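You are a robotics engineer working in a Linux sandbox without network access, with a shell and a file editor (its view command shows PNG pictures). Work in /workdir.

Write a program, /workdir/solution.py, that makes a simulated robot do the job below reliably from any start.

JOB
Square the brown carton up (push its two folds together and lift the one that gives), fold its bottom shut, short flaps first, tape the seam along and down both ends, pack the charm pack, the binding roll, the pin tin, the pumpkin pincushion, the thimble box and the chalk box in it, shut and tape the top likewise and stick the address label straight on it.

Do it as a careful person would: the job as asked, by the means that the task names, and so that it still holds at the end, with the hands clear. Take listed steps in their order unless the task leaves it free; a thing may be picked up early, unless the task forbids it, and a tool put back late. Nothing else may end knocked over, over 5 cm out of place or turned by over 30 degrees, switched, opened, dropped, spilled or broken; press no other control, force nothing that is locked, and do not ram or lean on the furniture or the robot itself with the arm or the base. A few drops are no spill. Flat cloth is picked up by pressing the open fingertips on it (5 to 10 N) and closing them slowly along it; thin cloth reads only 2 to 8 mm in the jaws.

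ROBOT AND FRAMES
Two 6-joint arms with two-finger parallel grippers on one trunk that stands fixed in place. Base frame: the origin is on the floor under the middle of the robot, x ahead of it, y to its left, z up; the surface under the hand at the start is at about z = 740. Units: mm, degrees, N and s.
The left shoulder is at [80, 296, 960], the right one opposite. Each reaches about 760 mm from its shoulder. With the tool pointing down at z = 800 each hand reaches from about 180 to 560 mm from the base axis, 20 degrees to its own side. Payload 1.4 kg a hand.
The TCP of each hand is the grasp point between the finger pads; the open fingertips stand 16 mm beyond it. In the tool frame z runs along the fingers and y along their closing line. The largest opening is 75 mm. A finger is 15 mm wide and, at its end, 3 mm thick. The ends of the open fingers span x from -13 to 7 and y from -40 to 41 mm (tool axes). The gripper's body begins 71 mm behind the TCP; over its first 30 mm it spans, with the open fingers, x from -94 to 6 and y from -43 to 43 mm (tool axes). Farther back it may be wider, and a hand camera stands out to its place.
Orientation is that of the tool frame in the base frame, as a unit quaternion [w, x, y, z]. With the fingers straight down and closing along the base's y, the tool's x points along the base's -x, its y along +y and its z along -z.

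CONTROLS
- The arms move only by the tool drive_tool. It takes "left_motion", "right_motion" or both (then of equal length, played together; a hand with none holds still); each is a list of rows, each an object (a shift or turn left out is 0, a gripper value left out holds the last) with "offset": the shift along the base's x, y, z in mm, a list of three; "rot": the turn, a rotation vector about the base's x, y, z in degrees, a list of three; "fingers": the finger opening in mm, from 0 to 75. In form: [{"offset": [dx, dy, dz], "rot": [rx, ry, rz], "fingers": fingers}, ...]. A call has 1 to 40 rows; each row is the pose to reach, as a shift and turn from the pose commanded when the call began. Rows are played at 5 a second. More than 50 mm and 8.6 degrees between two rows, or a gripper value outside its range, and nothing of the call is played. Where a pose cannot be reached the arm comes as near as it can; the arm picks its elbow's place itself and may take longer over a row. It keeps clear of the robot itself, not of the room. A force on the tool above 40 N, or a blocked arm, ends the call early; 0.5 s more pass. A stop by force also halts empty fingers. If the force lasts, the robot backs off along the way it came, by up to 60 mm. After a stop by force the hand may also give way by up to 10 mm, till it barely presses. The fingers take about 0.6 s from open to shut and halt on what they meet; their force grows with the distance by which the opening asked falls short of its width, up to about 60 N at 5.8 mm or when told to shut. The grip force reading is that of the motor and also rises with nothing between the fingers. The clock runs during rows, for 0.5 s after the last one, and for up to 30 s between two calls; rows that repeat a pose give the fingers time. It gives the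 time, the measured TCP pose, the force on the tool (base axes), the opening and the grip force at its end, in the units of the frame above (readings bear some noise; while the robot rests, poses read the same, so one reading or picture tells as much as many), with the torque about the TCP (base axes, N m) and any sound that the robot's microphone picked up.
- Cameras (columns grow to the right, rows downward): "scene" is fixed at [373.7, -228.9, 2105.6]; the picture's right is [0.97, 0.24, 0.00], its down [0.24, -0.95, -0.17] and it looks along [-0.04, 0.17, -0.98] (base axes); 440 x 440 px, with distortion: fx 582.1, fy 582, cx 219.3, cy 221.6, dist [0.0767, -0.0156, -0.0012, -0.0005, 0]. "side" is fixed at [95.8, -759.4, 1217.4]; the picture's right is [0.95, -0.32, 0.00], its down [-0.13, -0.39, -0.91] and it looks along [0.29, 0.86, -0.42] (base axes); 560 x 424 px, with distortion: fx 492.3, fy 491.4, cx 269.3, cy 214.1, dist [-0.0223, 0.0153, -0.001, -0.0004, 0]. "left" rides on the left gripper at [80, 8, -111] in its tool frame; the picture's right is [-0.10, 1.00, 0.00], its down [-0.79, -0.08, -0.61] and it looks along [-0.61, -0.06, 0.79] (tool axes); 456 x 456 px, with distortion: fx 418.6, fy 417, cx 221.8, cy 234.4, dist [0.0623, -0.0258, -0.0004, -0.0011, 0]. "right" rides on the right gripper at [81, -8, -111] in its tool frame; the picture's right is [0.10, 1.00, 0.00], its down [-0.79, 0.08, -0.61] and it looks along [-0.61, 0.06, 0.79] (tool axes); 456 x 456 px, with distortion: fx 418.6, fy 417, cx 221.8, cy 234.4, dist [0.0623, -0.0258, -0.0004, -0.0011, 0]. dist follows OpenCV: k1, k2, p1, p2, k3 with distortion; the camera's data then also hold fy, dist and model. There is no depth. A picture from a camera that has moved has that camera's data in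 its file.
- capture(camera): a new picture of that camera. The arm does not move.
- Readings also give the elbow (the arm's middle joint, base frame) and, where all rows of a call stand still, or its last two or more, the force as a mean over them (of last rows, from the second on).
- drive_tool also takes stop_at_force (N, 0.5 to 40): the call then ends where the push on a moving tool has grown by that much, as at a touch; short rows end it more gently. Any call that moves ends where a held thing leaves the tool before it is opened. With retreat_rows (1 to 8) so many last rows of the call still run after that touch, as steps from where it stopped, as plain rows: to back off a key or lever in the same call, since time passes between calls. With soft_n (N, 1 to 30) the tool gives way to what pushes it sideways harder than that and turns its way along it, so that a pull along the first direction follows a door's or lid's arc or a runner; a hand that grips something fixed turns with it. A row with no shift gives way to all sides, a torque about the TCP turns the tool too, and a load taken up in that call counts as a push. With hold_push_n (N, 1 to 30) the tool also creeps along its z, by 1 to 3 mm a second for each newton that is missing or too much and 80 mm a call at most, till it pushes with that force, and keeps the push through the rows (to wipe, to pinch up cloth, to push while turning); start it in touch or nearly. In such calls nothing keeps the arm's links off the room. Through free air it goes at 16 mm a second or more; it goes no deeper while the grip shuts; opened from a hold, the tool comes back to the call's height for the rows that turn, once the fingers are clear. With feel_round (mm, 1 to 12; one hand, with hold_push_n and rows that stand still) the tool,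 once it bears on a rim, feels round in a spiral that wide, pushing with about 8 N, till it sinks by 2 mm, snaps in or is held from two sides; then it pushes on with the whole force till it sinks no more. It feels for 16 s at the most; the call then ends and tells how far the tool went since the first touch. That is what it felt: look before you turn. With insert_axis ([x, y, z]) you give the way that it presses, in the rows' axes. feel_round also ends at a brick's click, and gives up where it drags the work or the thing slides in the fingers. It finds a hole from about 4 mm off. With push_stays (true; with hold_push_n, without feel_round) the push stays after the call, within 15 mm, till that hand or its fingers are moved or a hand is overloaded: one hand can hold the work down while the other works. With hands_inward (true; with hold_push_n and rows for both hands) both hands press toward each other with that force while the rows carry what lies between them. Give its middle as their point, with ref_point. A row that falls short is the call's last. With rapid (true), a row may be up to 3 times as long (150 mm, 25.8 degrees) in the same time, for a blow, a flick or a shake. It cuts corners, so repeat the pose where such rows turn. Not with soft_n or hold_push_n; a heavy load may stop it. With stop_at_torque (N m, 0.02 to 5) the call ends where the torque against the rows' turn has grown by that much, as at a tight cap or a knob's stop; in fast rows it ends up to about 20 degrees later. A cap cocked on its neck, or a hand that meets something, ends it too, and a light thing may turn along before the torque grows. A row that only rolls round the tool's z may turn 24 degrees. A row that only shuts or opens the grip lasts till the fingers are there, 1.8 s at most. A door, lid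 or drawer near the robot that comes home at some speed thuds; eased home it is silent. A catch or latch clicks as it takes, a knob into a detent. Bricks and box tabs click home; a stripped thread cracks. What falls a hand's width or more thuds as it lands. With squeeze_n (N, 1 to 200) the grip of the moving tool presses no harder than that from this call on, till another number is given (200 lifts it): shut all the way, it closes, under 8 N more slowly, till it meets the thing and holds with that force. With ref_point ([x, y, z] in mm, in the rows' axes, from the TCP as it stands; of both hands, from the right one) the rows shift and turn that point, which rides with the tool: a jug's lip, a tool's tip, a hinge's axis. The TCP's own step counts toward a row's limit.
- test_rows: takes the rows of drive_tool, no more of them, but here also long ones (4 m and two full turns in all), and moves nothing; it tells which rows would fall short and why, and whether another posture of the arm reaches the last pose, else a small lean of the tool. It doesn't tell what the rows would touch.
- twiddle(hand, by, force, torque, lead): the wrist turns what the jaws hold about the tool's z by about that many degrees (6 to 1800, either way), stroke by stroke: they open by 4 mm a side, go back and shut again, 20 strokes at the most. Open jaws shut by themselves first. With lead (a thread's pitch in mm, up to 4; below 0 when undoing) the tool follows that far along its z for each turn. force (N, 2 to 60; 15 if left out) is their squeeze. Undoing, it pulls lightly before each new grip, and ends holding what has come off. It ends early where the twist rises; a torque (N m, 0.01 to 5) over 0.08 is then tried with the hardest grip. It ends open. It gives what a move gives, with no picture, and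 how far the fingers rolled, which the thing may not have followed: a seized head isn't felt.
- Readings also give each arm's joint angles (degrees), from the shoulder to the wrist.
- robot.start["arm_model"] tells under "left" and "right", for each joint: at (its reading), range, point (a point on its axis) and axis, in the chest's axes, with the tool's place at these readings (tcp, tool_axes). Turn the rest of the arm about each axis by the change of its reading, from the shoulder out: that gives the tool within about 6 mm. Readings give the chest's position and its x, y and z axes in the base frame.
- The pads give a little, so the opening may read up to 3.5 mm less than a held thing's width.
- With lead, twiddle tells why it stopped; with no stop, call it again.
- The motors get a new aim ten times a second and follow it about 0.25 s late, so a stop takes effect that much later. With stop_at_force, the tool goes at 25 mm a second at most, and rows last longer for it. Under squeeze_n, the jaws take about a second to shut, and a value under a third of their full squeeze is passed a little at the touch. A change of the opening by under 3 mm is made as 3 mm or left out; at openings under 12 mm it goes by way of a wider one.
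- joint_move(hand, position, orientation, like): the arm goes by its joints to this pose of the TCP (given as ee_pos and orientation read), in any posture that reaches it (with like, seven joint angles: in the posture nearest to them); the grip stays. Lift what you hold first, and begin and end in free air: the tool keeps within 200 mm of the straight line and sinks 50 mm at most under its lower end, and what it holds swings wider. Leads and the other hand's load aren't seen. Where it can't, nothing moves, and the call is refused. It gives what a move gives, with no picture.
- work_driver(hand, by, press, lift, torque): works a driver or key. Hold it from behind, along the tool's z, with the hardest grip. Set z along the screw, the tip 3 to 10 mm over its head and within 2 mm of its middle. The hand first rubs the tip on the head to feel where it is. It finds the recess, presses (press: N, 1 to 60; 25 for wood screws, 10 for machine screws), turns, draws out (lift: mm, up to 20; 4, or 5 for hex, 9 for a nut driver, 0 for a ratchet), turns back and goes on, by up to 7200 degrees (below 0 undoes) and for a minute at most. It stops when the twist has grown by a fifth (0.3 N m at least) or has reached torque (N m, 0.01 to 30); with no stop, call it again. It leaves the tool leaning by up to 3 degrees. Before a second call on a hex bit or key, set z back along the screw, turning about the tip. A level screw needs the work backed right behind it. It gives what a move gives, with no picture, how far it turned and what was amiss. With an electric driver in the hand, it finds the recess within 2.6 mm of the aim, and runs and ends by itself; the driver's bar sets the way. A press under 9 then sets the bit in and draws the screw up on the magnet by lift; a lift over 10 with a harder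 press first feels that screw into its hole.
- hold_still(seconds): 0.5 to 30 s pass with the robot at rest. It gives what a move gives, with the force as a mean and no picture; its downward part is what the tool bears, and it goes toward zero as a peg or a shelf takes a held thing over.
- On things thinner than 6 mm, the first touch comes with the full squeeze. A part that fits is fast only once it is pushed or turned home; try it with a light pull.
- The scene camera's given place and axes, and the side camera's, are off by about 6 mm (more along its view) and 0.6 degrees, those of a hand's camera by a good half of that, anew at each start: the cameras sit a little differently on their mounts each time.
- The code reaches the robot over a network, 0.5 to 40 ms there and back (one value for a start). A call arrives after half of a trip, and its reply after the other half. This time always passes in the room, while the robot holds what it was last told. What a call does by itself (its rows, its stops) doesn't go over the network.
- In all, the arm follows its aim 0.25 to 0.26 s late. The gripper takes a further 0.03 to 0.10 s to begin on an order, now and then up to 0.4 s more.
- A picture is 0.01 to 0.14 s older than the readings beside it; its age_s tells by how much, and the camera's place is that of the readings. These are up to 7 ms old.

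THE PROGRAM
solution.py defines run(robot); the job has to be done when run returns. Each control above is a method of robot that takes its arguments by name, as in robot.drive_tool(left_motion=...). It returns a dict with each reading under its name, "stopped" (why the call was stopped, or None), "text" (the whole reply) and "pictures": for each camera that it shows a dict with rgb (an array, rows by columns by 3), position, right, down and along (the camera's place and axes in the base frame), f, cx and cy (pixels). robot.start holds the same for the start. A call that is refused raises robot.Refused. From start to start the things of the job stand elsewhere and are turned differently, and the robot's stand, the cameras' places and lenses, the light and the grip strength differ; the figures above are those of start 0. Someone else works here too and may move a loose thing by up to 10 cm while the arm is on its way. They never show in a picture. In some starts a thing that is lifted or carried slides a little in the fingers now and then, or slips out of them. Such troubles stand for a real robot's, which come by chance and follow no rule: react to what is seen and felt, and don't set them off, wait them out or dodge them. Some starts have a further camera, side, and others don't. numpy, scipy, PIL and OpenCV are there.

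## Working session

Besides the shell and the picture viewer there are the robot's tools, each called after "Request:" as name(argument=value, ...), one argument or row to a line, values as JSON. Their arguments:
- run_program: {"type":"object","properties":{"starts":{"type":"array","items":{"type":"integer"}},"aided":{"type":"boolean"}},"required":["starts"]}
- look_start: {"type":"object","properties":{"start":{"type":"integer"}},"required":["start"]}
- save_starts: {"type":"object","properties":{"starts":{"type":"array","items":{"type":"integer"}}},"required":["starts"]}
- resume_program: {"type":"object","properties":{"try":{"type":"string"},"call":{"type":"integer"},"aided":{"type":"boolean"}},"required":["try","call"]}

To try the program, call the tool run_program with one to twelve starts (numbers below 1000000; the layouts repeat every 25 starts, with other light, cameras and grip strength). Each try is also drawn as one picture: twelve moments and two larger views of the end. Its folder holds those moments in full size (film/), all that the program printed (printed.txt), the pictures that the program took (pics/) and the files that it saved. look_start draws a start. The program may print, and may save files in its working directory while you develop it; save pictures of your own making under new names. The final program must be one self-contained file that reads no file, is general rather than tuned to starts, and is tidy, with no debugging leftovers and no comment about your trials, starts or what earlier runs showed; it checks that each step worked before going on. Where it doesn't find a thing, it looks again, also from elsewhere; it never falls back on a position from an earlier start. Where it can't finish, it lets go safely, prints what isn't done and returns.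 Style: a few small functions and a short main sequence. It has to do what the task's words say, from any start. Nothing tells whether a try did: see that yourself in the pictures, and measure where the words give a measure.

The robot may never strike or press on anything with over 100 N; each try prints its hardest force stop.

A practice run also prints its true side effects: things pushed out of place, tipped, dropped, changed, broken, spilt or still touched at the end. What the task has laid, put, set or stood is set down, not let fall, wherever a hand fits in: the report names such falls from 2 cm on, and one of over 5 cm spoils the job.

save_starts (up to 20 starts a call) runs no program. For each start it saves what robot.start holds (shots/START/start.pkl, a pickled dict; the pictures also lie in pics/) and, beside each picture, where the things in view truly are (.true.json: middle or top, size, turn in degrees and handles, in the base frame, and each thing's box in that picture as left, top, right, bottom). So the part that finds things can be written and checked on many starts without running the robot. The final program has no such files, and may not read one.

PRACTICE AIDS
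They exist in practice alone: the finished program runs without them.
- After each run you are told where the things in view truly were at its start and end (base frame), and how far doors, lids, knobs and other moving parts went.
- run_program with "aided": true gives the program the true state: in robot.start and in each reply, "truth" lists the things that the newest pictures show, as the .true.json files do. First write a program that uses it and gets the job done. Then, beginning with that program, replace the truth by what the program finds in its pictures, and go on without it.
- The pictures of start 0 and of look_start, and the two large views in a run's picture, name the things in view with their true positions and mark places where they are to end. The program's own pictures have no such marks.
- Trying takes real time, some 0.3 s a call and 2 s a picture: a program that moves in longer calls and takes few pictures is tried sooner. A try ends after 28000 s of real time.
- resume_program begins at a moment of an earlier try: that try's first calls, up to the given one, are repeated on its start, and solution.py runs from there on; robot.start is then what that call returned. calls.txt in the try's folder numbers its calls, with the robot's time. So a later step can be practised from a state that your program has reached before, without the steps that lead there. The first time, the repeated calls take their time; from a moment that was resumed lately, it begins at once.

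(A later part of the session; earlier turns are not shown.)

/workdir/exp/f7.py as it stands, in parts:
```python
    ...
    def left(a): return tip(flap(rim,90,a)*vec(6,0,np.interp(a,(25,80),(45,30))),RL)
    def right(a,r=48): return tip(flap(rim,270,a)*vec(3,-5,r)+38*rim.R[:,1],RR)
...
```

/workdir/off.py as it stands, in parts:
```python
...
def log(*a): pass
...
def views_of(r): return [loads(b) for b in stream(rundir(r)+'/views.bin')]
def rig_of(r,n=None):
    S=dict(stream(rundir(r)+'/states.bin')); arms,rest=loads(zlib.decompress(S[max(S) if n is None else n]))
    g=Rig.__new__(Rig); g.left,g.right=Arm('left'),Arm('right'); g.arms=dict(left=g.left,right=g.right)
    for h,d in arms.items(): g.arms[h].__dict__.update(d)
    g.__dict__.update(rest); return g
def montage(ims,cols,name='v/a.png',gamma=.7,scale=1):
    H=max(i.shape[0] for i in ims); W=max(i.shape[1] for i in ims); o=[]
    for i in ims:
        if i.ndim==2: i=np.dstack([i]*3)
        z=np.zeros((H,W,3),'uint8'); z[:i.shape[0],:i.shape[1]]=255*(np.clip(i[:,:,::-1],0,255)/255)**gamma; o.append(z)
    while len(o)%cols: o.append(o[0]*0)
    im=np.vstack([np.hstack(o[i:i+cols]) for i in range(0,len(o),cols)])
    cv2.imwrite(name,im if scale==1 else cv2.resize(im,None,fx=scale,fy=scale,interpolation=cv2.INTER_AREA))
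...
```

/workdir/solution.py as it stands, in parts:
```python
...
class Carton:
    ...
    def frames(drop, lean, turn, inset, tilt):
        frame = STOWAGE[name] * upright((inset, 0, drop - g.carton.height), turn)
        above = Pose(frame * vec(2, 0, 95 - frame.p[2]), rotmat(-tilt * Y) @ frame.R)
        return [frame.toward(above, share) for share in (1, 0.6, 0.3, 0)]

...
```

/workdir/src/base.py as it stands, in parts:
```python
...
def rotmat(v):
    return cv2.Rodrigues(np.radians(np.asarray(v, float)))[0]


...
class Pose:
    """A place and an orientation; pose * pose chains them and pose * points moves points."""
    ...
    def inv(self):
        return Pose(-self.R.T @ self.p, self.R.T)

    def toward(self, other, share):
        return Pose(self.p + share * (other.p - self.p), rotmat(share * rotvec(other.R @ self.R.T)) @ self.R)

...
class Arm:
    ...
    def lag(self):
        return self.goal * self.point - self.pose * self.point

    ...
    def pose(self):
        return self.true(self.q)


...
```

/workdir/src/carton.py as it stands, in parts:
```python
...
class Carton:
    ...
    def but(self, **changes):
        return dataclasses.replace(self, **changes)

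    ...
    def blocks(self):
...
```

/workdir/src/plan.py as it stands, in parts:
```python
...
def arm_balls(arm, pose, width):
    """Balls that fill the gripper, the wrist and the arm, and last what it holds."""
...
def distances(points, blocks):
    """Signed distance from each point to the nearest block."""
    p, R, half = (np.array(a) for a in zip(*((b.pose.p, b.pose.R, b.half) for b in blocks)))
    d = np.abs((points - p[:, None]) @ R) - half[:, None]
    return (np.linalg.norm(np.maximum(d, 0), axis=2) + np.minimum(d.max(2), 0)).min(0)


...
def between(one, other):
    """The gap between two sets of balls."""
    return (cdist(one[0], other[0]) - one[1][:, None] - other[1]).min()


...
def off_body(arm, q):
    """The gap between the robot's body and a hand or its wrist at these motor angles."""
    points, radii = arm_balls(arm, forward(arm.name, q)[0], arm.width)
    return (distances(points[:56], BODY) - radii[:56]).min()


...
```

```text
truly, at the start (base frame, mm): brown carton middle [451.0, -205.0, 742.0], turned -107.0 degrees; charm pack middle [295.0, -52.0, 752.0], turned 54.0 degrees; brown carton inside top [409.0, -192.0, 813.0], turned -107.0 degrees; binding roll middle [289.0, 79.0, 759.0], turned 39.0 degrees; pin tin middle [317.0, 171.0, 750.0], turned 160.0 degrees; pumpkin pincushion middle [405.0, 79.0, 756.0], turned -69.0 degrees; thimble box middle [513.0, 86.0, 756.0], turned -19.0 degrees; chalk box middle [588.0, -73.0, 750.0], turned -34.0 degrees; address label middle [624.0, 86.0, 815.0], turned -115.0 degrees; brown carton back bottom flap middle [328.0, -313.0, 751.0], turned to 0.0 degrees (shut 90.0, open 0.0); brown carton front bottom flap middle [369.0, -180.0, 742.0], turned to 0.0 degrees (shut 90.0, open 0.0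); brown carton right bottom flap middle [323.0, -343.0, 744.0], turned to -0.0 degrees (shut 90.0, open 0.0); brown carton left bottom flap middle [381.0, -152.0, 748.0], turned to 0.0 degrees (shut 90.0, open 0.0); brown carton back wall middle [410.0, -339.0, 751.0], turned to 178.0 degrees (shut 90.0, open 0.0); brown carton right wall middle [401.0, -368.0, 744.0], turned to 2.0 degrees (shut 90.0, open 0.0); brown carton left wall middle [460.0, -176.0, 748.0], turned to 2.0 degrees (shut 90.0, open 0.0)
truly, at the end (base frame, mm): brown carton middle [498.0, -154.0, 792.0], turned -55.0 degrees; address label middle [385.0, -184.0, 845.0], turned -147.0 degrees; red tape gun middle [456.0, -535.0, 769.0], turned -2.0 degrees; brown carton back wall middle [381.0, -236.0, 792.0], turned to 90.1 degrees (shut 90.0, open 0.0); brown carton back top flap middle [410.0, -216.0, 843.0], turned to 90.3 degrees (shut 90.0, open 0.0); brown carton right top flap middle [477.0, -249.0, 839.0], turned to 89.9 degrees (shut 90.0, open 0.0); swift arm middle [418.0, -693.0, 748.0], turned 0.0 degrees; brown carton right wall middle [498.0, -279.0, 792.0], turned to 89.9 degrees (shut 90.0, open 0.0); swift arm middle [418.0, -755.0, 748.0], turned 0.0 degrees; brown carton left top flap middle [402.0, -141.0, 839.0], turned to 89.9 degrees (shut 90.0, open 0.0); brown carton front top flap middle [469.0, -174.0, 843.0], turned to 90.2 degrees (shut 90.0, open 0.0); brown carton left wall middle [381.0, -111.0, 792.0], turned to 89.9 degrees (shut 90.0, open 0.0)
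truly, parts that move: brown carton back bottom flap turns from 90 (shut) to 0 (open) degrees: 0 at the start, -1.6 to 90.3 on the way, 90 at the end; brown carton front bottom flap turns from 90 (shut) to 0 (open) degrees: 0 at the start, -0.7 to 90.4 on the way, 90 at the end; brown carton right bottom flap turns from 90 (shut) to 0 (open) degrees: -0 at the start, -0 to 136.7 on the way, 89.7 at the end; brown carton left bottom flap turns from 90 (shut) to 0 (open) degrees: 0 at the start, -0.3 to 122.3 on the way, 89.9 at the end; brown carton back wall turns from 90 (shut) to 0 (open) degrees: 178 at the start, 45 to 178 on the way, 90.1 at the end; brown carton right wall turns from 90 (shut) to 0 (open) degrees: 2 at the start, 2 to 135 on the way, 89.9 at the end; brown carton left wall turns from 90 (shut) to 0 (open) degrees: 2 at the start, 2 to 103.9 on the way, 89.9 at the end; brown carton right top flap turns from 90 (shut) to 0 (open) degrees: -0 at the start, -0 to 124.1 on the way, 89.9 at the end
Trouble: an arm was stopped
Trouble: an arm was stopped
The job is done.

start 147: the program ran to its end; ended at 1138 s after 606 calls; force stops 0; side effects: none; picture: runs/096_start147/film.png
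truly, at the start (base frame, mm): brown carton middle [488.0, -194.0, 742.0], turned -89.0 degrees; charm pack middle [462.0, 22.0, 752.0], turned 50.0 degrees; brown carton inside top [444.0, -195.0, 813.0], turned -89.0 degrees; binding roll middle [443.0, 138.0, 759.0], turned -135.0 degrees; pin tin middle [714.0, 164.0, 750.0], turned -120.0 degrees; pumpkin pincushion middle [543.0, 193.0, 756.0], turned 29.0 degrees; thimble box middle [670.0, -79.0, 756.0], turned 127.0 degrees; chalk box middle [591.0, 14.0, 750.0], turned 86.0 degrees; address label middle [655.0, 51.0, 815.0], turned -91.0 degrees; brown carton left bottom flap middle [405.0, -165.0, 748.0], turned to 0.0 degrees (shut 90.0, open 0.0); brown carton front bottom flap middle [402.0, -196.0, 742.0], turned to 0.0 degrees (shut 90.0, open 0.0); brown carton back bottom flap middle [405.0, -335.0, 751.0], turned to 0.0 degrees (shut 90.0, open 0.0); brown carton left wall middle [487.0, -164.0, 748.0], turned to 2.0 degrees (shut 90.0, open 0.0); brown carton right bottom flap middle [409.0, -365.0, 744.0], turned to -0.0 degrees (shut 90.0, open 0.0); brown carton back wall middle [491.0, -334.0, 751.0], turned to 178.0 degrees (shut 90.0, open 0.0); brown carton right wall middle [492.0, -364.0, 744.0], turned to 2.0 degrees (shut 90.0, open 0.0)
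truly, at the end (base frame, mm): brown carton middle [450.0, -132.0, 742.0], turned -82.0 degrees; charm pack middle [615.0, 161.0, 752.0], turned 29.0 degrees; brown carton inside top [406.0, -139.0, 813.0], turned -82.0 degrees; binding roll middle [443.0, 138.0, 759.0], turned -135.0 degrees; pin tin middle [714.0, 164.0, 750.0], turned -120.0 degrees; pumpkin pincushion middle [543.0, 193.0, 756.0], turned 29.0 degrees; thimble box middle [526.0, 111.0, 756.0], turned 109.0 degrees; chalk box middle [423.0, -471.0, 750.0], turned 0.0 degrees; address label middle [655.0, 51.0, 815.0], turned -91.0 degrees; brown carton right bottom flap middle [391.0, -311.0, 754.0], turned to -0.0 degrees (shut 90.0, open 0.0); brown carton back bottom flap middle [383.0, -281.0, 770.0], turned to 0.0 degrees (shut 90.0, open 0.0); brown carton right wall middle [473.0, -300.0, 754.0], turned to 10.0 degrees (shut 90.0, open 0.0); brown carton back wall middle [469.0, -269.0, 770.0], turned to 170.0 degrees (shut 90.0, open 0.0); red tape gun middle [573.0, -563.0, 769.0], turned 6.0 degrees; brown carton front bottom flap middle [364.0, -144.0, 742.0], turned to 0.1 degrees (shut 90.0, open 0.0); brown carton right top flap middle [555.0, -289.0, 754.0], turned to -0.0 degrees (shut 90.0, open 0.0)
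truly, parts that move: brown carton left bottom flap turns from 90 (shut) to 0 (open) degrees: 0 at the start, 0 to 0.5 on the way, 0.4 at the end; brown carton front bottom flap turns from 90 (shut) to 0 (open) degrees: 0 at the start, 0 to 0.2 on the way, 0.1 at the end; brown carton back bottom flap turns from 90 (shut) to 0 (open) degrees: 0 at the start, 0 to 0 on the way, 0 at the end; brown carton left wall turns from 90 (shut) to 0 (open) degrees: 2 at the start, 2 to 28.9 on the way, 10 at the end; brown carton right bottom flap turns from 90 (shut) to 0 (open) degrees: -0 at the start, -0 to -0 on the way, -0 at the end; brown carton back wall turns from 90 (shut) to 0 (open) degrees: 178 at the start, 151.1 to 178 on the way, 170 at the end; brown carton right wall turns from 90 (shut) to 0 (open) degrees: 2 at the start, 2 to 28.9 on the way, 10 at the end; brown carton left top flap turns from 90 (shut) to 0 (open) degrees: 0 at the start, 0 to 0 on the way, 0 at the end
Trouble: the carton does not open
Trouble: the carton has been moved
Trouble: the carton has been moved
Not done: square the carton up; fold the bottom shut; tape the bottom; turn the carton over; pack the charm pack; pack the binding roll; pack the pin tin; pack the pumpkin pincushion; pack the thimble box; pack the chalk box; fold the top shut; tape the top; stick the label on

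start 148: the program ran to its end; ended at 1336 s after 632 calls; force stops 0; side effects: none; picture: runs/096_start148/film.png
truly, at the start (base frame, mm): brown carton middle [427.0, -111.0, 742.0], turned -86.0 degrees; charm pack middle [390.0, 44.0, 752.0], turned 77.0 degrees; brown carton inside top [383.0, -115.0, 813.0], turned -86.0 degrees; binding roll middle [288.0, 202.0, 759.0], turned 51.0 degrees; pin tin middle [397.0, 133.0, 750.0], turned 104.0 degrees; pumpkin pincushion middle [510.0, 176.0, 756.0], turned -98.0 degrees; thimble box middle [507.0, 258.0, 756.0], turned 38.0 degrees; chalk box middle [244.0, -28.0, 750.0], turned -90.0 degrees; address label middle [586.0, 187.0, 815.0], turned -89.0 degrees; brown carton left bottom flap middle [343.0, -88.0, 748.0], turned to 0.0 degrees (shut 90.0, open 0.0); brown carton front bottom flap middle [341.0, -118.0, 742.0], turned to 0.0 degrees (shut 90.0, open 0.0); brown carton back bottom flap middle [352.0, -257.0, 751.0], turned to 0.0 degrees (shut 90.0, open 0.0); brown carton left wall middle [425.0, -81.0, 748.0], turned to 2.0 degrees (shut 90.0, open 0.0); brown carton back wall middle [438.0, -251.0, 751.0], turned to 178.0 degrees (shut 90.0, open 0.0); brown carton left top flap middle [507.0, -75.0, 748.0], turned to 0.0 degrees (shut 90.0, open 0.0); brown carton front top flap middle [513.0, -105.0, 742.0], turned to 0.0 degrees (shut 90.0, open 0.0)
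truly, at the end (base frame, mm): brown carton middle [536.0, -242.0, 792.0], turned -71.0 degrees; charm pack middle [456.0, -199.0, 760.0], turned 109.0 degrees; brown carton inside top [468.0, -265.0, 748.0], turned -71.0 degrees; binding roll middle [425.0, -275.0, 763.0], turned 123.0 degrees; pin tin middle [432.0, -278.0, 792.0], turned 23.0 degrees; pumpkin pincushion middle [510.0, 176.0, 756.0], turned -98.0 degrees; thimble box middle [507.0, 258.0, 756.0], turned 38.0 degrees; chalk box middle [363.0, 202.0, 750.0], turned 0.0 degrees; address label middle [586.0, 187.0, 815.0], turned -89.0 degrees; brown carton back top flap middle [401.0, -289.0, 879.0], turned to 0.9 degrees (shut 90.0, open 0.0); red tape gun middle [429.0, -456.0, 769.0], turned 9.0 degrees; brown carton right top flap middle [501.0, -361.0, 875.0], turned to -0.0 degrees (shut 90.0, open 0.0); swift arm middle [418.0, -593.0, 748.0], turned 0.0 degrees; brown carton back wall middle [400.0, -289.0, 792.0], turned to 90.1 degrees (shut 90.0, open 0.0); swift arm middle [418.0, -655.0, 748.0], turned 0.0 degrees; brown carton right wall middle [501.0, -361.0, 792.0], turned to 89.9 degrees (shut 90.0, open 0.0)
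truly, parts that move: brown carton left bottom flap turns from 90 (shut) to 0 (open) degrees: 0 at the start, -0.6 to 123.4 on the way, 89.9 at the end; brown carton front bottom flap turns from 90 (shut) to 0 (open) degrees: 0 at the start, -3.5 to 90.4 on the way, 90.2 at the end; brown carton back bottom flap turns from 90 (shut) to 0 (open) degrees: 0 at the start, -0.2 to 90.3 on the way, 90.2 at the end; brown carton left wall turns from 90 (shut) to 0 (open) degrees: 2 at the start, 2 to 102.3 on the way, 89.9 at the end; brown carton back wall turns from 90 (shut) to 0 (open) degrees: 178 at the start, 45 to 178 on the way, 90.1 at the end; brown carton left top flap turns from 90 (shut) to 0 (open) degrees: 0 at the start, 0 to 6 on the way, 1.4 at the end; brown carton front top flap turns from 90 (shut) to 0 (open) degrees: 0 at the start, -1.5 to 4.2 on the way, -1.4 at the end; brown carton back top flap turns from 90 (shut) to 0 (open) degrees: 0 at the start, 0 to 1.3 on the way, 0.9 at the end
Trouble: the flap is not in the fingers
Trouble: the flap is not in the fingers
Trouble: the flap is not in the fingers
Not done: pack the pumpkin pincushion; pack the thimble box; pack the chalk box; fold the top shut; tape the top; stick the label on
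```

```bash
cd /workdir && ./sm; cut -c1-400 dry_all.txt
```

```text
== 096_start137/ 00:00 879 1913.5 s The job is done.
  288 tape  #297: an arm was stopped
== 096_start138/ 00:00 884 1852.3 s The job is done.
== 096_start139/ 00:00 405 816.4 s Not done: fold the bottom shut; tape the
  261 fold_short_flap 1 #271: something is in a hand's way
  305 fold_short_flap 1 #305: the flap is not in the fingers
  341 fold_short_flap 1 #341: the flap is not in the fingers
== 096_start140/ 00:00 815 1791.4 s The job is done.
== 096_start141/ 00:00 927 1935.8 s The job is done.
== 096_start142/ 00:00 871 1835.1 s The job is done.
== 096_start143/ 00:00 983 1976.1 s Not done: tape the top; stick the label 
  709 tape  #745: an arm was stopped
  763 tape  #763: the gun is not to be seen
  807 tape  #807: the gun is not to be seen
  851 tidy_up  #851: the gun is not to be seen
  895 tidy_up  #895: the gun is not to be seen
  939 tidy_up  #939: the gun is not to be seen
== 096_start144/ 00:00 903 1955.9 s The job is done.
== 096_start145/ 00:00 873 1831.1 s The job is done.
  837 tidy_up  #854: an arm was stopped
== 096_start146/ 00:00 920 1952.9 s The job is done.
  63 open_flat  #122: an arm was stopped
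  185 square_up  #194: an arm was stopped
== 096_start147/ 00:00 606 1138.3 s Not done: square the carton up; fold the
  63 open_flat  #319: the carton does not open
  329 open_flat  #521: the carton has been moved
  554 open_flat  #573: the carton has been moved
== 096_start148/ 00:00 632 1336.5 s Not done: pack the pumpkin pincushion; p
  551 pack pumpkin #548: the flap is not in the fingers
  571 pack pumpkin #571: the flap is not in the fingers
  591 pack pumpkin #591: the flap is not in the fingers
low: 0: stow charm 18 0 0 -2 0 1 | 1: stow charm 18 0 0 -2 0 1 | 2: stow charm 18 0 0 -2 0 1 | 3: stow charm 18 0 0 -2 0 1 | 4: stow charm 18 0 0 -2 0 1 | 5: stow charm 18 0 0 -2 0 1 | 6: shift pumpk r [364 228] -11 | 7: shift charm r [556 108] -3 | 8: stow charm 18 0 0 -2 0 1 | 9: stow charm 18 0 0 -2 0 1 | 10: stow charm 18 0 0 -2 0 1 | 11: stow charm 18 0 0 -2 0 1 | 12: stow charm 18 0 0 -2 0 1
max s/calls/pics/cpu [1617  666  130  253]
```

```bash
cd /workdir && sed -n '/STEP.*square_up/,$p' runs/096_start139/log.txt | cut -c1-200 | head -50; echo; sed -n '/STEP.*open_flat/,$p' runs/096_start147/log.txt | grep -v -E '^(charm|chalk|thimble|pin|pumpkin|binding)' | cut -c1-170 | head -70
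```

```text
STEP 212 square_up
#218 astride carton[368 -50 743] y-68 t1 BW=75 LT=2 LW=104 RW=104
#223 over carton[368 -36 742] y-68 t0 BW=45 RW=135
#231 track [360. -41. 814.] yaw 21 err [-3.4 -2.2 0.2] -0.7 skew 3 flaps [0. 0. 0. 0.] ['0.62'] carton[365 -41 742] y-68 t0 BW=88 LW=92 RW=92
STEP 231 turn_gun
rest [0. 0.] 40.0 13.6
shift gun r [427. -476.] 12.0
gun [427.9 -473.8 12.2] 0.63 0.46
shift gun r [427. -476.] 12.0
#240 took gun 
STEP 246 stand_up
stand r 50 0 -1 9.0
#250 gripped carton[407 -19 834] y-67 t49 BW=90 LW=89 RW=89
#261 track [436. -173. 861.] yaw 34 err [-2.5 -3.3 0. ] -1.4 skew -12 flaps [0. 0. 0. 0.] ['0.55', '0.13'] carton[372 -198 861] y-55 t90 BW=102 LW=77 RW=77
STEP 261 fold_short_flap 1
#268 bent carton[369 -201 861] y-59 t90 BW=98 FB=-7 LB=50 LT=-1 LW=81
#271 opened carton[369 -211 861] y-59 t90 BW=95 FB=-2 LB=47 LW=84
TROUBLE something is in a hand's way
#290 track [330. -293. 861.] yaw 4 err [5. -12.3 -3.5] -32.8 skew -9 flaps [0. 25. 0. 0.] ['0.08'] carton[287 -293 804] y-53 t32 LB=32 RB=-1 RW=84
#298 track [330. -268. 861.] yaw 42 err [7.7 7.4 -3. ] 5.4 skew -5 flaps [0. 25. 0. 0.] ['0.05'] carton[288 -293 803] y-53 t32
#305 track [338. -251. 861.] yaw -233 err [5.7 -6.5 -2.8] -89.7 skew -1 flaps [0. 25. 0. 0.] ['0.05'] carton[289 -293 803] y-53 t32
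STEP 305 fold_short_flap 1
TROUBLE the flap is not in the fingers
#326 track [349. -262. 861.] yaw 48 err [22.9 12.5 -2. ] 10.1 skew -13 flaps [0. 25. 0. 0.] ['0.11'] carton[293 -292 802] y-52 t31 BW=94 LW=85 RW=85
#334 track [348. -253. 861.] yaw 53 err [21.1 21.3 -1.8] 14.7 skew -13 flaps [0. 25. 0. 0.] ['0.11'] carton[294 -292 801] y-52 t31
#341 track [346. -254. 861.] yaw 53 err [18.8 20.9 -1.5] 14.8 skew -9 flaps [0. 25. 0. 0.] ['0.14'] carton[295 -292 801] y-52 t31
STEP 341 fold_short_flap 1
TROUBLE the flap is not in the fingers
#362 track [352. -259. 861.] yaw 52 err [22.2 14.6 -0.8] 13.6 skew -14 flaps [0. 25. 0. 0.] ['0.12'] carton[299 -292 799] y-52 t30
#370 track [347. -259. 861.] yaw 55 err [15.2 15.9 0. ] 16.6 skew -12 flaps [0. 25. 0. 0.] ['0.11'] carton[300 -292 799] y-52 t30
#377 track [347. -259. 861.] yaw 52 err [14.3 15.2 0. ] 13.7 skew -7 flaps [0. 25. 0. 0.] ['0.09'] carton[301 -292 799] y-52 t30
STEP 377 tidy_up
gun [346.1 -548. 199.9] 0.33 0.05
gun [427.5 -479. 39.6] 0.42 0.34
shift gun r [428. -474.] 12.0
gun [428. -477.5 39.6] 0.44 0.41
shift gun r [428. -474.] 12.0
#394 took gun carton[305 -290 798] y-63 t34 BW=97 LW=82 RW=82
gun [429.2 -476. 11.8] 0.64 0.50

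STEP 63 open_flat
carton [478.3 -265.2 2.1] 0.82 0.42
squaring [0. 0.] 0.0 0 12.0
shift thimb r [508. 108.] 6.0
shift thimb r [508. 108.] 6.0
#79 took thimble box carton[488 -194 742] y-89 t0 BW=178 LW=2 RW=2
carton [478.2 -265.4 2.1] 0.81 0.42
squaring [0. 0.] 0.0 0 12.0
still [-0.6 -0.2 0. ] 0.71
#105 fold 0 -13 
#106 fold 0 -11 
#107 fold 12 -15 
carton [479.2 -258.5 3.1] 0.78 0.42
squaring [0. 0.] 0.0 0 12.0
still [-0.2 0.5 -0.4] 0.72
#127 fold 0 -13 carton[488 -186 742] y-88 t0 BW=177
#128 fold 0 -13 
#129 fold 12 -16 
carton [479.2 -253. 4.2] 0.75 0.31
squaring [0. 0.] 0.0 0 12.0
still [-0.5 1. -0.8] 0.70
#149 fold 0 -11 carton[486 -180 742] y-87 t0 BW=175 LW=4 RW=4
#150 fold 0 -11 
#151 fold 12 -18 
carton [478.7 -248.6 5.6] 0.73 0.26
squaring [0. 0.] 0.0 0 12.0
still [-1.3 1.3 -0.7] 0.60
#171 fold 0 -15 carton[482 -175 742] y-86 t0 BW=173 LW=6 RW=6
carton [477.3 -241.7 6.4] 0.72 0.26
squaring [-2. -8.] 2.4 0 10.9
drag 19 13.4
drag 0 15.0
still [-1.6 1.2 -0.5] 0.60
#191 dragged carton[481 -168 742] y-85 t0
carton [475.1 -243.4 4.4] 0.81 0.47
squaring [0. 0.] 0.0 0 12.0
still [-0.5 0.4 -0.2] 0.72
#212 fold 0 -13 carton[482 -172 742] y-86 t0 BW=178 LW=2 RW=2
#213 fold 0 -12 
#214 fold 12 -17 
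carton [476.1 -237.9 5.7] 0.73 0.26
squaring [0. 0.] 0.0 0 11.0
shift chalk l [580. 132.] 3
shift chalk l [580. 132.] 2.7
#229 took chalk box carton[480 -164 742] y-86 t0 BW=173 LW=6 RW=6
shift chalk l [580. 132.] -2.4
shift chalk l [580. 132.] -2.9
#242 took chalk box 
shift chalk l [580. 132.] -3.0
shift chalk r [652. -84.] 3
#257 took chalk box 
shift chalk l [580. 132.] -3.9
still [-1. 0.9 -0.7] 0.63
#277 fold 0 -11 
#278 fold 0 -11 
#279 fold 12 -21 
carton [475.2 -234.7 7.2] 0.68 0.23
squaring [0. 0.] 0.0 0 12.0
shift chalk l [580. 132.] -3.9
still [-1.5 1.8 -1.1] 0.54
#299 fold 0 -16 carton[477 -161 742] y-85 t0 BW=171 LW=8 RW=8
carton [473. -229.6 7.9] 0.68 0.20
squaring [-13. -10.] 0.1 0 10.9
shift chalk l [580. 132.] -3.9
drag 19 13.4
drag 0 15.0
still [-2.2 0.6 -0.7] 0.57
#319 dragged carton[473 -156 742] y-84 t0
TROUBLE the carton does not open
STEP 329 open_flat
```

```bash
cd /workdir && grep -h -E ' fold [0-9]+ ' runs/096_start1{37,38,39,40,41,42,43,44,45,46,48}/log.txt | awk '{printf "%s:%s ", $3,$4} $3==50{print ""}'; echo; cat st; ./st 096_147 102 110; cat px | head -20
```

```text
0:-4 0:-2 12:-4 45:-8 90:-1 50:-3 
0:-4 0:-2 12:-3 45:-3 90:-2 50:-0 
0:-4 0:-2 12:-4 45:-8 90:0 50:-3 
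0:-9 0:-6 12:-9 45:-10 90:-1 50:-3 
0:-12 0:-9 12:-12 45:-9 90:0 50:-4 
0:-9 0:-8 12:-10 45:5 90:-0 50:-4 
0:-8 0:-7 12:-8 45:-11 90:-0 50:-2 
0:-6 0:-3 12:-5 45:-6 90:-0 50:0 
0:-8 0:-5 12:-8 45:-8 90:-1 50:-1 
0:-6 0:-4 12:-7 45:-7 90:-1 50:-1 
0:-6 0:-5 12:-9 45:-8 90:-1 50:-0 

#!/usr/bin/env python3
# st RUN from to [step]: working points, lags, pushes and forces in the rim frame
exec(open('/workdir/off.py').read())
a=sys.argv
for n in range(int(a[2]),int(a[3])+1,int((a+[1])[4])):
    g=rig_of(a[1],n); r=g.carton.rim
    print(n,' | '.join(re.sub(r'\[ ','[',re.sub(' +',' ','%s e%s P%s F%s w%d'%(*[np.round(v).astype(int) for v in(r.inv()*(m.pose*m.point),-m.lag@r.R,m.push@r.R,m.force@r.R)],m.width))) for m in g.arms.values() if not m.idle))
#!/usr/bin/env python3
# px x y w h scale cols RUN_START:N,N-M[@cam],... ... : pictures by call number -> v/a.png
import sys,glob,os,cv2,numpy as np
os.chdir('/workdir'); x,y,w,h=map(int,sys.argv[1:5]); s=float(sys.argv[5]); c=int(sys.argv[6]); o=[]; cv2.imwrite('v/a.png',np.zeros((8,8,3),'uint8'))
for a in sys.argv[7:]:
    r,ns=a.split(':'); R='runs/'+r.replace('_','_start')
    F=sorted(glob.glob(R+'/pics/*.png'),key=lambda f:int(os.path.basename(f).split('_')[0]))
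    C=[int(l.split()[0]) for l in open(R+'/calls.txt') if 'capture' in l]; F=list(zip(C[::-1],F[::-1]))[::-1]
    for n in ns.split(','):
        cam='side'
        if '@' in n: n,cam=n.split('@')
        lo,hi=(map(int,n.split('-')) if '-' in n else (int(n),int(n)))
        for k,f in F:
            if lo<=k<=hi and cam in f:
                i=cv2.imread(f); i=i[y:y+h,x:x+w] if cam=='side' else cv2.resize(i,(w,h),interpolation=cv2.INTER_AREA)
                i=cv2.resize(i,None,fx=s,fy=s,interpolation=cv2.INTER_CUBIC if s>1 else cv2.INTER_AREA); i=(255*(i/255)**.7).astype('uint8')
                cv2.putText(i,'%s #%d'%(r[4:],k),(3,12),0,.4,(0,255,255)); o.append(i)
while len(o)%c:o.append(o[0]*0)
cv2.imwrite('v/a.png',np.vstack([np.hstack(o[i:i+c]) for i in range(0,len(o),c)]))Traceback (most recent call last):
  File "/workdir/./st", line 6, in <module>
    g=rig_of(a[1],n); r=g.carton.rim
                        ^^^^^^^^^^^^
AttributeError: 'NoneType' object has no attribute 'rim'
```

```bash
cd /workdir && cat > /tmp/a.py <<'E'
exec(open('/workdir/off.py').read())
for r in ['096_147','096_141','096_142','096_137','096_140','096_143']:
    L=[l.split() for l in open('runs/'+r.replace('_','_start')+'/log.txt') if re.match(r'#\d+ fold \d',l)][:4]
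    o=''
    for l in L:
        g=rig_of(r,int(l[0][1:])); F=g.frames['carton']
        o+=' | %s L%s R%s'%(l[2],np.round(g.left.lag@F.R).astype(int),np.round(g.right.lag@F.R).astype(int))
    print(r,re.sub(' +',' ',o))
E
python3 /tmp/a.py; grep -n -E '^ +#|TROUBLE|STEP' runs/096_start146/log.txt | head -12 | cut -c1-250; sed -n '/STEP.*square_up/,/STEP.*turn_gun/p' runs/096_start146/log.txt | cut -c1-200;  ./px 150 60 330 260 1 4 096_139:246-290 096_139:261@scene,290@scene,259-261@left,259-261@right
```

```text
096_147  | 0 L[ 3 -6 -1] R[ 5 -13 0] | 0 L[ 0 -2 0] R[ 6 -11 0] | 12 L[ 0 -2 1] R[ 6 -15 -6] | 0 L[ 3 -6 -1] R[ 3 -13 1]
096_141  | 0 L[ 0 -6 0] R[ 4 -12 1] | 0 L[ 0 -3 2] R[ 1 -9 -2] | 12 L[ 0 -3 2] R[ 2 -12 -5] | 45 L[-1 -1 1] R[ 0 -9 -2]
096_142  | 0 L[ 3 -2 -1] R[ 5 -9 0] | 0 L[ 5 -1 0] R[ 5 -8 1] | 12 L[ 5 -1 0] R[ 6 -10 -3] | 45 L[ 3 -1 1] R[-3 5 -4]
096_137  | 0 L[ 2 1 -2] R[ 3 -4 0] | 0 L[3 1 0] R[ 3 -2 1] | 12 L[3 1 0] R[ 4 -4 -1] | 45 L[3 0 0] R[ 4 -8 -3]
096_140  | 0 L[ 2 -3 1] R[ 5 -9 2] | 0 L[0 0 1] R[ 1 -6 -2] | 12 L[0 0 1] R[ 4 -9 -4] | 45 L[1 1 1] R[ 2 -10 -2]
096_143  | 0 L[ 2 -3 -3] R[ 5 -8 0] | 0 L[ 1 -2 -1] R[ 5 -7 0] | 12 L[ 1 -2 -1] R[ 7 -8 -3] | 45 L[ 1 1 -3] R[ 5 -11 -4]
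1:STEP 0 get_ready
20:STEP 63 open_flat
39: #122 drive_tool stopped in row 6 (right hand): the held thing left the tool; the commanded pose is now the measured one ['stopped in row 6 (right hand): the held thing left the tool; the commanded pose is now the measured one']
40:TROUBLE an arm was stopped
41:STEP 128 open_flat
59:STEP 185 square_up
61: #194 drive_tool stopped in row 10 (right hand): the force on the tool passed its limit at 40 N (the readings are from after the stop); the commanded pose is now the measured one ['stopped in row 10 (right hand): the force on the tool passed its l
62:TROUBLE an arm was stopped
64:STEP 208 square_up
68:STEP 227 turn_gun
74:STEP 242 stand_up
78:STEP 257 fold_short_flap 1
STEP 185 square_up
#191 astride carton[414 -181 743] y-97 t1 BW=76 LT=3 LW=103 RW=103
 #194 drive_tool stopped in row 10 (right hand): the force on the tool passed its limit at 40 N (the readings are from after the stop); the commanded pose is now the measured one ['stopped in row 10 (
TROUBLE an arm was stopped
#208 track [397. -158. 814.] yaw -13 err [-8.3 1.6 0.3] 0.1 skew -4 flaps [0. 0. 0. 0.] ['0.54'] carton[407 -154 742] y-103 t0 BW=94 LW=85 RW=85
STEP 208 square_up
#214 astride BW=76 RW=103
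#219 over carton[418 -140 742] y-103 t0 BW=45 RW=135
#227 track [401. -146. 814.] yaw -13 err [-9. 0.4 0.2] -0.3 skew 3 flaps [0. 0. 0. 0.] ['0.61'] carton[409 -149 742] y-103 t0 BW=87 LW=92 RW=92
STEP 227 turn_gun
```

View /workdir/v/a.png

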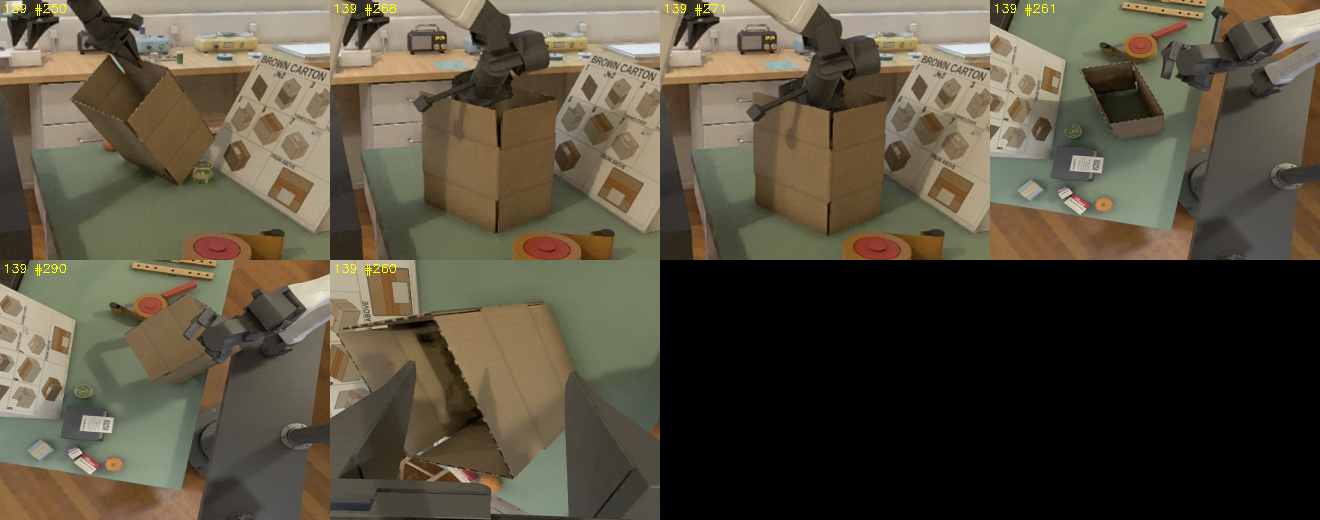

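```bash
cd /workdir && cat > /tmp/a.py <<'E'
exec(open('/workdir/off.py').read())
import glob
for d in sorted(glob.glob('runs/09[56]_*')):
    r=d[5:].replace('_start','_'); T=open(d+'/log.txt').read()
    m=re.search(r'STEP (\d+) stand_up\nstand (\w) (\d+) (\S+).*?skew (\S+)',T,re.S)
    if not m: continue
    g=rig_of(r,int(m[1])); pitch=int(m[3]); carton=g.carton; body=Pose((74,0,carton.height))
    start,end=carton.rim*(Pose(R=rotmat(-90*Y))*body).inv(), g.spot*Pose(-74*X)
    at=lambda ground,tilt: carton.but(rim=ground*Pose(R=rotmat((tilt-90)*Y))*body).blocks()
    W=[at(start,pitch)]+[at(start.toward(end,s)+32*Z,pitch+(72-pitch)*s) for s in np.linspace(0,1,10)]
    def gp(B,n):
        P=np.vstack([b.pose*(np.array(list(itertools.product((0,),np.linspace(-1,1,12),np.linspace(-1,1,6))))*b.half) for b in B])
        return distances(P,g.things[n]).min()
    o=''
    for n in g.things:
        if n!='carton' and g.things[n]:
            a=[gp(B,n) for B in W]
            if min(a)<8: o+=' %s %d/%d'%(n[:5],a[0],min(a[1:]))
    print(r[4:],m[2],pitch,'skew',m[5],o)
E
python3 /tmp/a.py; sed -n '/STEP.*pack pin/,$p' runs/096_start148/log.txt | grep -v -E '^(charm|chalk|thimble|pin|pumpkin|binding|gun)' | cut -c1-190 | head -24;  sed -n '/STEP 709/,$p' runs/096_start143/log.txt | cut -c1-190 | head -30; ./px 150 60 330 260 1 4 096_143:725-763 096_143:750-757@scene,750-757@right
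```

```text
125 r 50 skew -5 
126 r 40 skew -2 
127 r 30 skew -3 
128 r 30 skew -2 
129 r 40 skew -0 
130 r 50 skew -8  clutt -9/9
131 r 30 skew -1 
132 r 50 skew -5 
133 r 40 skew -3 
134 r 50 skew -5 
135 r 30 skew -3 
136 r 50 skew -2 
137 r 40 skew -3 
138 r 40 skew -2  thimb -6/6
139 r 50 skew -12  label -4/0 bindi 6/27
140 r 40 skew -2 
141 r 30 skew -4 
142 r 40 skew -5 
143 r 50 skew -2 
144 r 50 skew -1 
145 r 40 skew -3 
146 r 30 skew -2 
148 r 40 skew -4 
STEP 517 pack pin tin
stow pin t 0 0 0 3 0 6.6
shift pin t l [292. 12.] 12.0
shift pin t l [292. 12.] 12.0
#525 took pin tin carton[509 -189 792] y-64 t90
#539 took pin tin FT=-1
#545 track [442. -221. 793.] yaw 26 err [-2.1 -0.2 1. ] -0.5 skew 0 flaps [0. 0. 0. 0.] ['0.53'] 
#548 stowed [-1. -0. -2.] 
STEP 551 pack pumpkin pincushion
bring back 28.9 8.4 left 0 82.0 15.1
TROUBLE the flap is not in the fingers
#571 track [448. -237. 793.] yaw 21 err [-1.2 -0.3 1. ] -0.6 skew -0 flaps [0. 0. 0. 0.] ['0.51'] carton[516 -210 792] y-68 t90
STEP 571 pack pumpkin pincushion
bring back 45.4 12.6 left 2 -82.0 15.2
TROUBLE the flap is not in the fingers
MOVED charm pack
#591 track [457. -254. 793.] yaw 24 err [-2.1 -1.2 1. ] -0.4 skew 1 flaps [0. 0. 0. 0.] ['0.54'] carton[525 -224 792] y-66 t90
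STEP 591 pack pumpkin pincushion
bring back 63.8 10.4 left 0 82.0 15.7
TROUBLE the flap is not in the fingers
#609 track [465. -267. 793.] yaw 18 err [-2.5 -1.3 1. ] -0.6 skew 1 flaps [0. 0. 0. 0.] ['0.53'] carton[536 -242 792] y-71 t90
STEP 609 tidy_up
shift gun r [426. -452.] 12.0
shift gun r [426. -452.] 12.0
STEP 709 tape
gun [433.7 -538.4 13.6] 0.54 0.40
#718 took gun 
#723 track [422. -195. 793.] yaw 31 err [-8.9 -5.8 1. ] 0.1 skew -0 flaps [43. 72. 47. 72.] ['0.57'] 
#727 seam 2 
#732 seam 7 
#735 seam 8 
#739 seam 10 
#744 seam held carton[491 -151 792] y-58 t90 BT=90 FT=90 LT=90 RT=90
 #745 drive_tool stopped in row 24 (right hand): the held thing left the tool; the commanded pose is now the measured one ['heard: thud', 'stopped in row 24 (right hand): the held thing left
TROUBLE an arm was stopped
#763 track [421. -194. 793.] yaw 32 err [-8.8 -5.2 1. ] -0.2 skew -1 flaps [90. 90. 90. 90.] ['0.54'] BT=52 FT=52 LT=87 RT=87
STEP 763 tape
gun [445.4 -441.4 186. ] 0.28 0.10
gun [411.5 -472.7 200.1] 0.26 0.07
gun [412.1 -465.8 197. ] 0.26 0.07
gun [411.7 -465.1 196.5] 0.26 0.07
gun [403.9 -465.4 194.9] 0.25 0.07
TROUBLE the gun is not to be seen
#807 track [421. -194. 793.] yaw 32 err [-8.1 -5.7 1. ] 0.0 skew -0 flaps [90. 90. 90. 90.] ['0.53'] carton[490 -150 792] y-58 t90
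STEP 807 tape
gun [422.9 -431.4 182.5] 0.26 0.06
gun [420.4 -429.8 182.7] 0.27 0.06
gun [416.8 -428.8 183. ] 0.28 0.04
gun [386.8 -447.7 191.2] 0.27 0.07
gun [376.6 -446. 188.7] 0.29 0.07
TROUBLE the gun is not to be seen
#851 track [421. -193. 793.] yaw 33 err [-8.4 -6.3 1. ] -0.2 skew -0 flaps [90. 90. 90. 90.] ['0.51'] carton[489 -147 792] y-57 t90
STEP 851 tidy_up
gun [408.6 -324.2 57.3] 0.27 0.06
```

View /workdir/runs/096_start143/film.png

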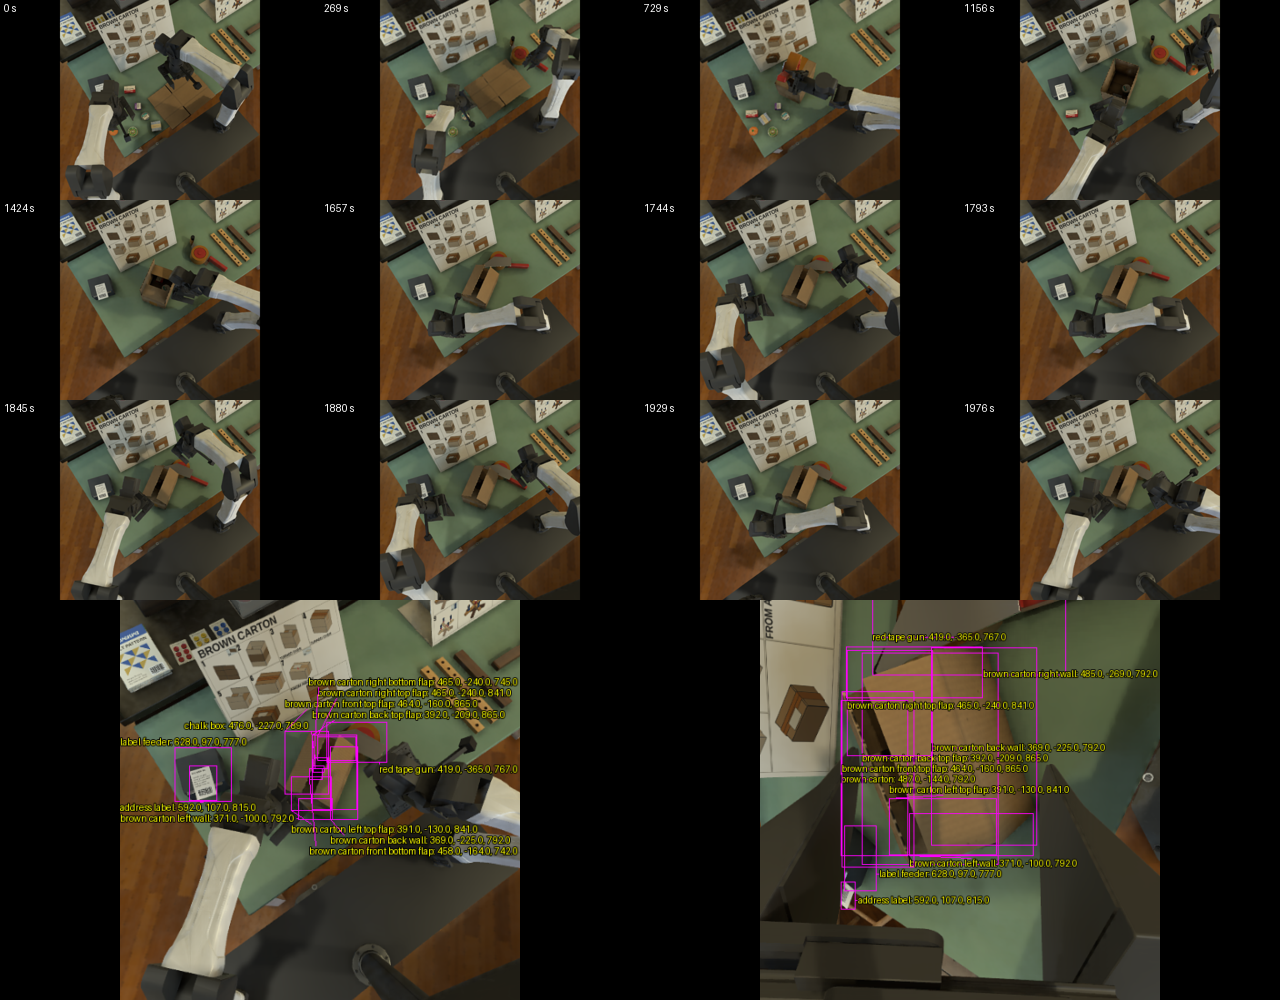

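```bash
cd /workdir; for f in runs/0[89]*/log.txt; do awk -v f=${f:5:12} '/^STEP/{s=$3" "$4} /^#/{p=$2" "$3} /held thing left/{match($0,/row [0-9]+/); print f, s, "after:", p, $1, substr($0,RSTART,RLENGTH), ($0~/thud/?"thud":"")}' $f; done; ls -d runs/09[0-6]* | wc -l; cat off.py | head -60; cat > /tmp/a.py <<'E'
exec(open('/workdir/off.py').read())
V=[v for v in views_of('096_143') if 763<v.n<790]
print([(v.n,v.name) for v in V])
montage([v.rgb for v in V[:6]],3)
for n in (193,194):
    g=rig_of('096_146',n); a=g.right; print(n,np.round(a.q),np.round(a.pose.p),np.round(a.force),off_body(a,a.q),between(arm_balls(a,a.pose,50),arm_balls(g.left,g.left.pose,0)))
E
python3 /tmp/a.py
```

```text
093_start105 turn_gun  after: took gun #206 row 7 
093_start110 turn_gun  after: took gun #153 row 6 
093_start110 tape  after: took gun #341 row 7 
094_start114 pack charm after: took charm #525 row 7 
094_start114 pack charm after: took charm #549 row 9 
094_start118 open_flat  after: took pin #113 row 7 
095_start126 turn_gun  after: took gun #166 row 7 
095_start127 turn_gun  after: took gun #164 row 6 
095_start127 tidy_up  after: took gun #927 row 8 
095_start128 tape  after: took gun #814 row 7 
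095_start128 tape  after: took gun #815 row 2 
095_start130 pack pin after: took pin #491 row 7 
096_start137 tape  after: took gun #297 row 7 
096_start143 tape  after: seam held #745 row 24 thud
096_start146 open_flat  after: took chalk #122 row 6 
51
# offline access to the sources and to recorded views
import os,glob,sys
os.chdir('/workdir')
exec(''.join(open(f'src/{n}.py').read() for n in 'base plan sight things carton tape goods main dev'.split() if os.path.exists(f'src/{n}.py')))
def log(*a): pass
def stream(f):
    f=open(f,'rb')
    try:
        while 1: yield pickle.load(f)
    except (EOFError,pickle.UnpicklingError): pass
def rundir(r): return glob.glob(f'runs/{r}*')[0] if '_' not in r else r if r.startswith('runs') else f'runs/{r.replace("_","_start")}'
def views_of(r): return [loads(b) for b in stream(rundir(r)+'/views.bin')]
def rig_of(r,n=None):
    S=dict(stream(rundir(r)+'/states.bin')); arms,rest=loads(zlib.decompress(S[max(S) if n is None else n]))
    g=Rig.__new__(Rig); g.left,g.right=Arm('left'),Arm('right'); g.arms=dict(left=g.left,right=g.right)
    for h,d in arms.items(): g.arms[h].__dict__.update(d)
    g.__dict__.update(rest); return g
def montage(ims,cols,name='v/a.png',gamma=.7,scale=1):
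    H=max(i.shape[0] for i in ims); W=max(i.shape[1] for i in ims); o=[]
    for i in ims:
        if i.ndim==2: i=np.dstack([i]*3)
        z=np.zeros((H,W,3),'uint8'); z[:i.shape[0],:i.shape[1]]=255*(np.clip(i[:,:,::-1],0,255)/255)**gamma; o.append(z)
    while len(o)%cols: o.append(o[0]*0)
    im=np.vstack([np.hstack(o[i:i+cols]) for i in range(0,len(o),cols)])
    cv2.imwrite(name,im if scale==1 else cv2.resize(im,None,fx=scale,fy=scale,interpolation=cv2.INTER_AREA))
def pane_pics(views,tone,solids,hidden=(),size=200,n=4):
    P=sorted([Pane(v,tone,solids,hidden,30,.6) for v in views],key=lambda p:-p.sides(solids)[1,1]/max(p.zoom,1))[:n]; o=[]
    for p in P:
        h,w=p.tones.shape; H=p.low+np.round(vec(w,h)/p.zoom).astype(int)
        a=cv2.resize(p.view.rgb[p.low[1]:H[1],p.low[0]:H[0]],(w,h)); b=np.dstack([np.uint8(127+100*p.tones)]*3); f=size/max(h,w)
        c=cv2.resize(p.cover(solids),None,fx=f,fy=f); e=c>cv2.erode(c,disc(1))
        for i in(a,b): i=cv2.resize(i,None,fx=f,fy=f,interpolation=cv2.INTER_AREA); i[e]=(255,255,0) ; o.append(i)
    return o
def overlay(v,blocks,size=300,pad=30):
    P=v.pixels(np.concatenate(solids(blocks))); lo=np.clip(P.min(0)-pad*np.ptp(P,axis=0).max()/200,0,None).astype(int); hi=(P.max(0)+pad*np.ptp(P,axis=0).max()/200).astype(int)
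    a=v.rgb[lo[1]:hi[1],lo[0]:hi[0]]; f=size/max(a.shape[:2]); a=cv2.resize(a,None,fx=f,fy=f)
    for b in blocks:
        Q=np.int32(((v.pixels(b.corners)-lo+.5)*f-.5)*16); cv2.polylines(a,[cv2.convexHull(Q)],1,(255,255,0),1,cv2.LINE_AA,4)
    return a
[(766, 'right'), (767, 'scene'), (770, 'right'), (771, 'scene'), (774, 'left'), (778, 'right'), (779, 'scene'), (783, 'left'), (786, 'right'), (787, 'scene')]
193 [ -4.   3. 134.  10.  65.  19.] [ 389. -241.  887.] [0. 0. 6.] 82.52158771030372 483.76674446697643
194 [ 12.   9. 132.   5.  81.  27.] [ 398. -179.  856.] [-0. -0.  0.] 83.04998438549859 471.6182653473635
```

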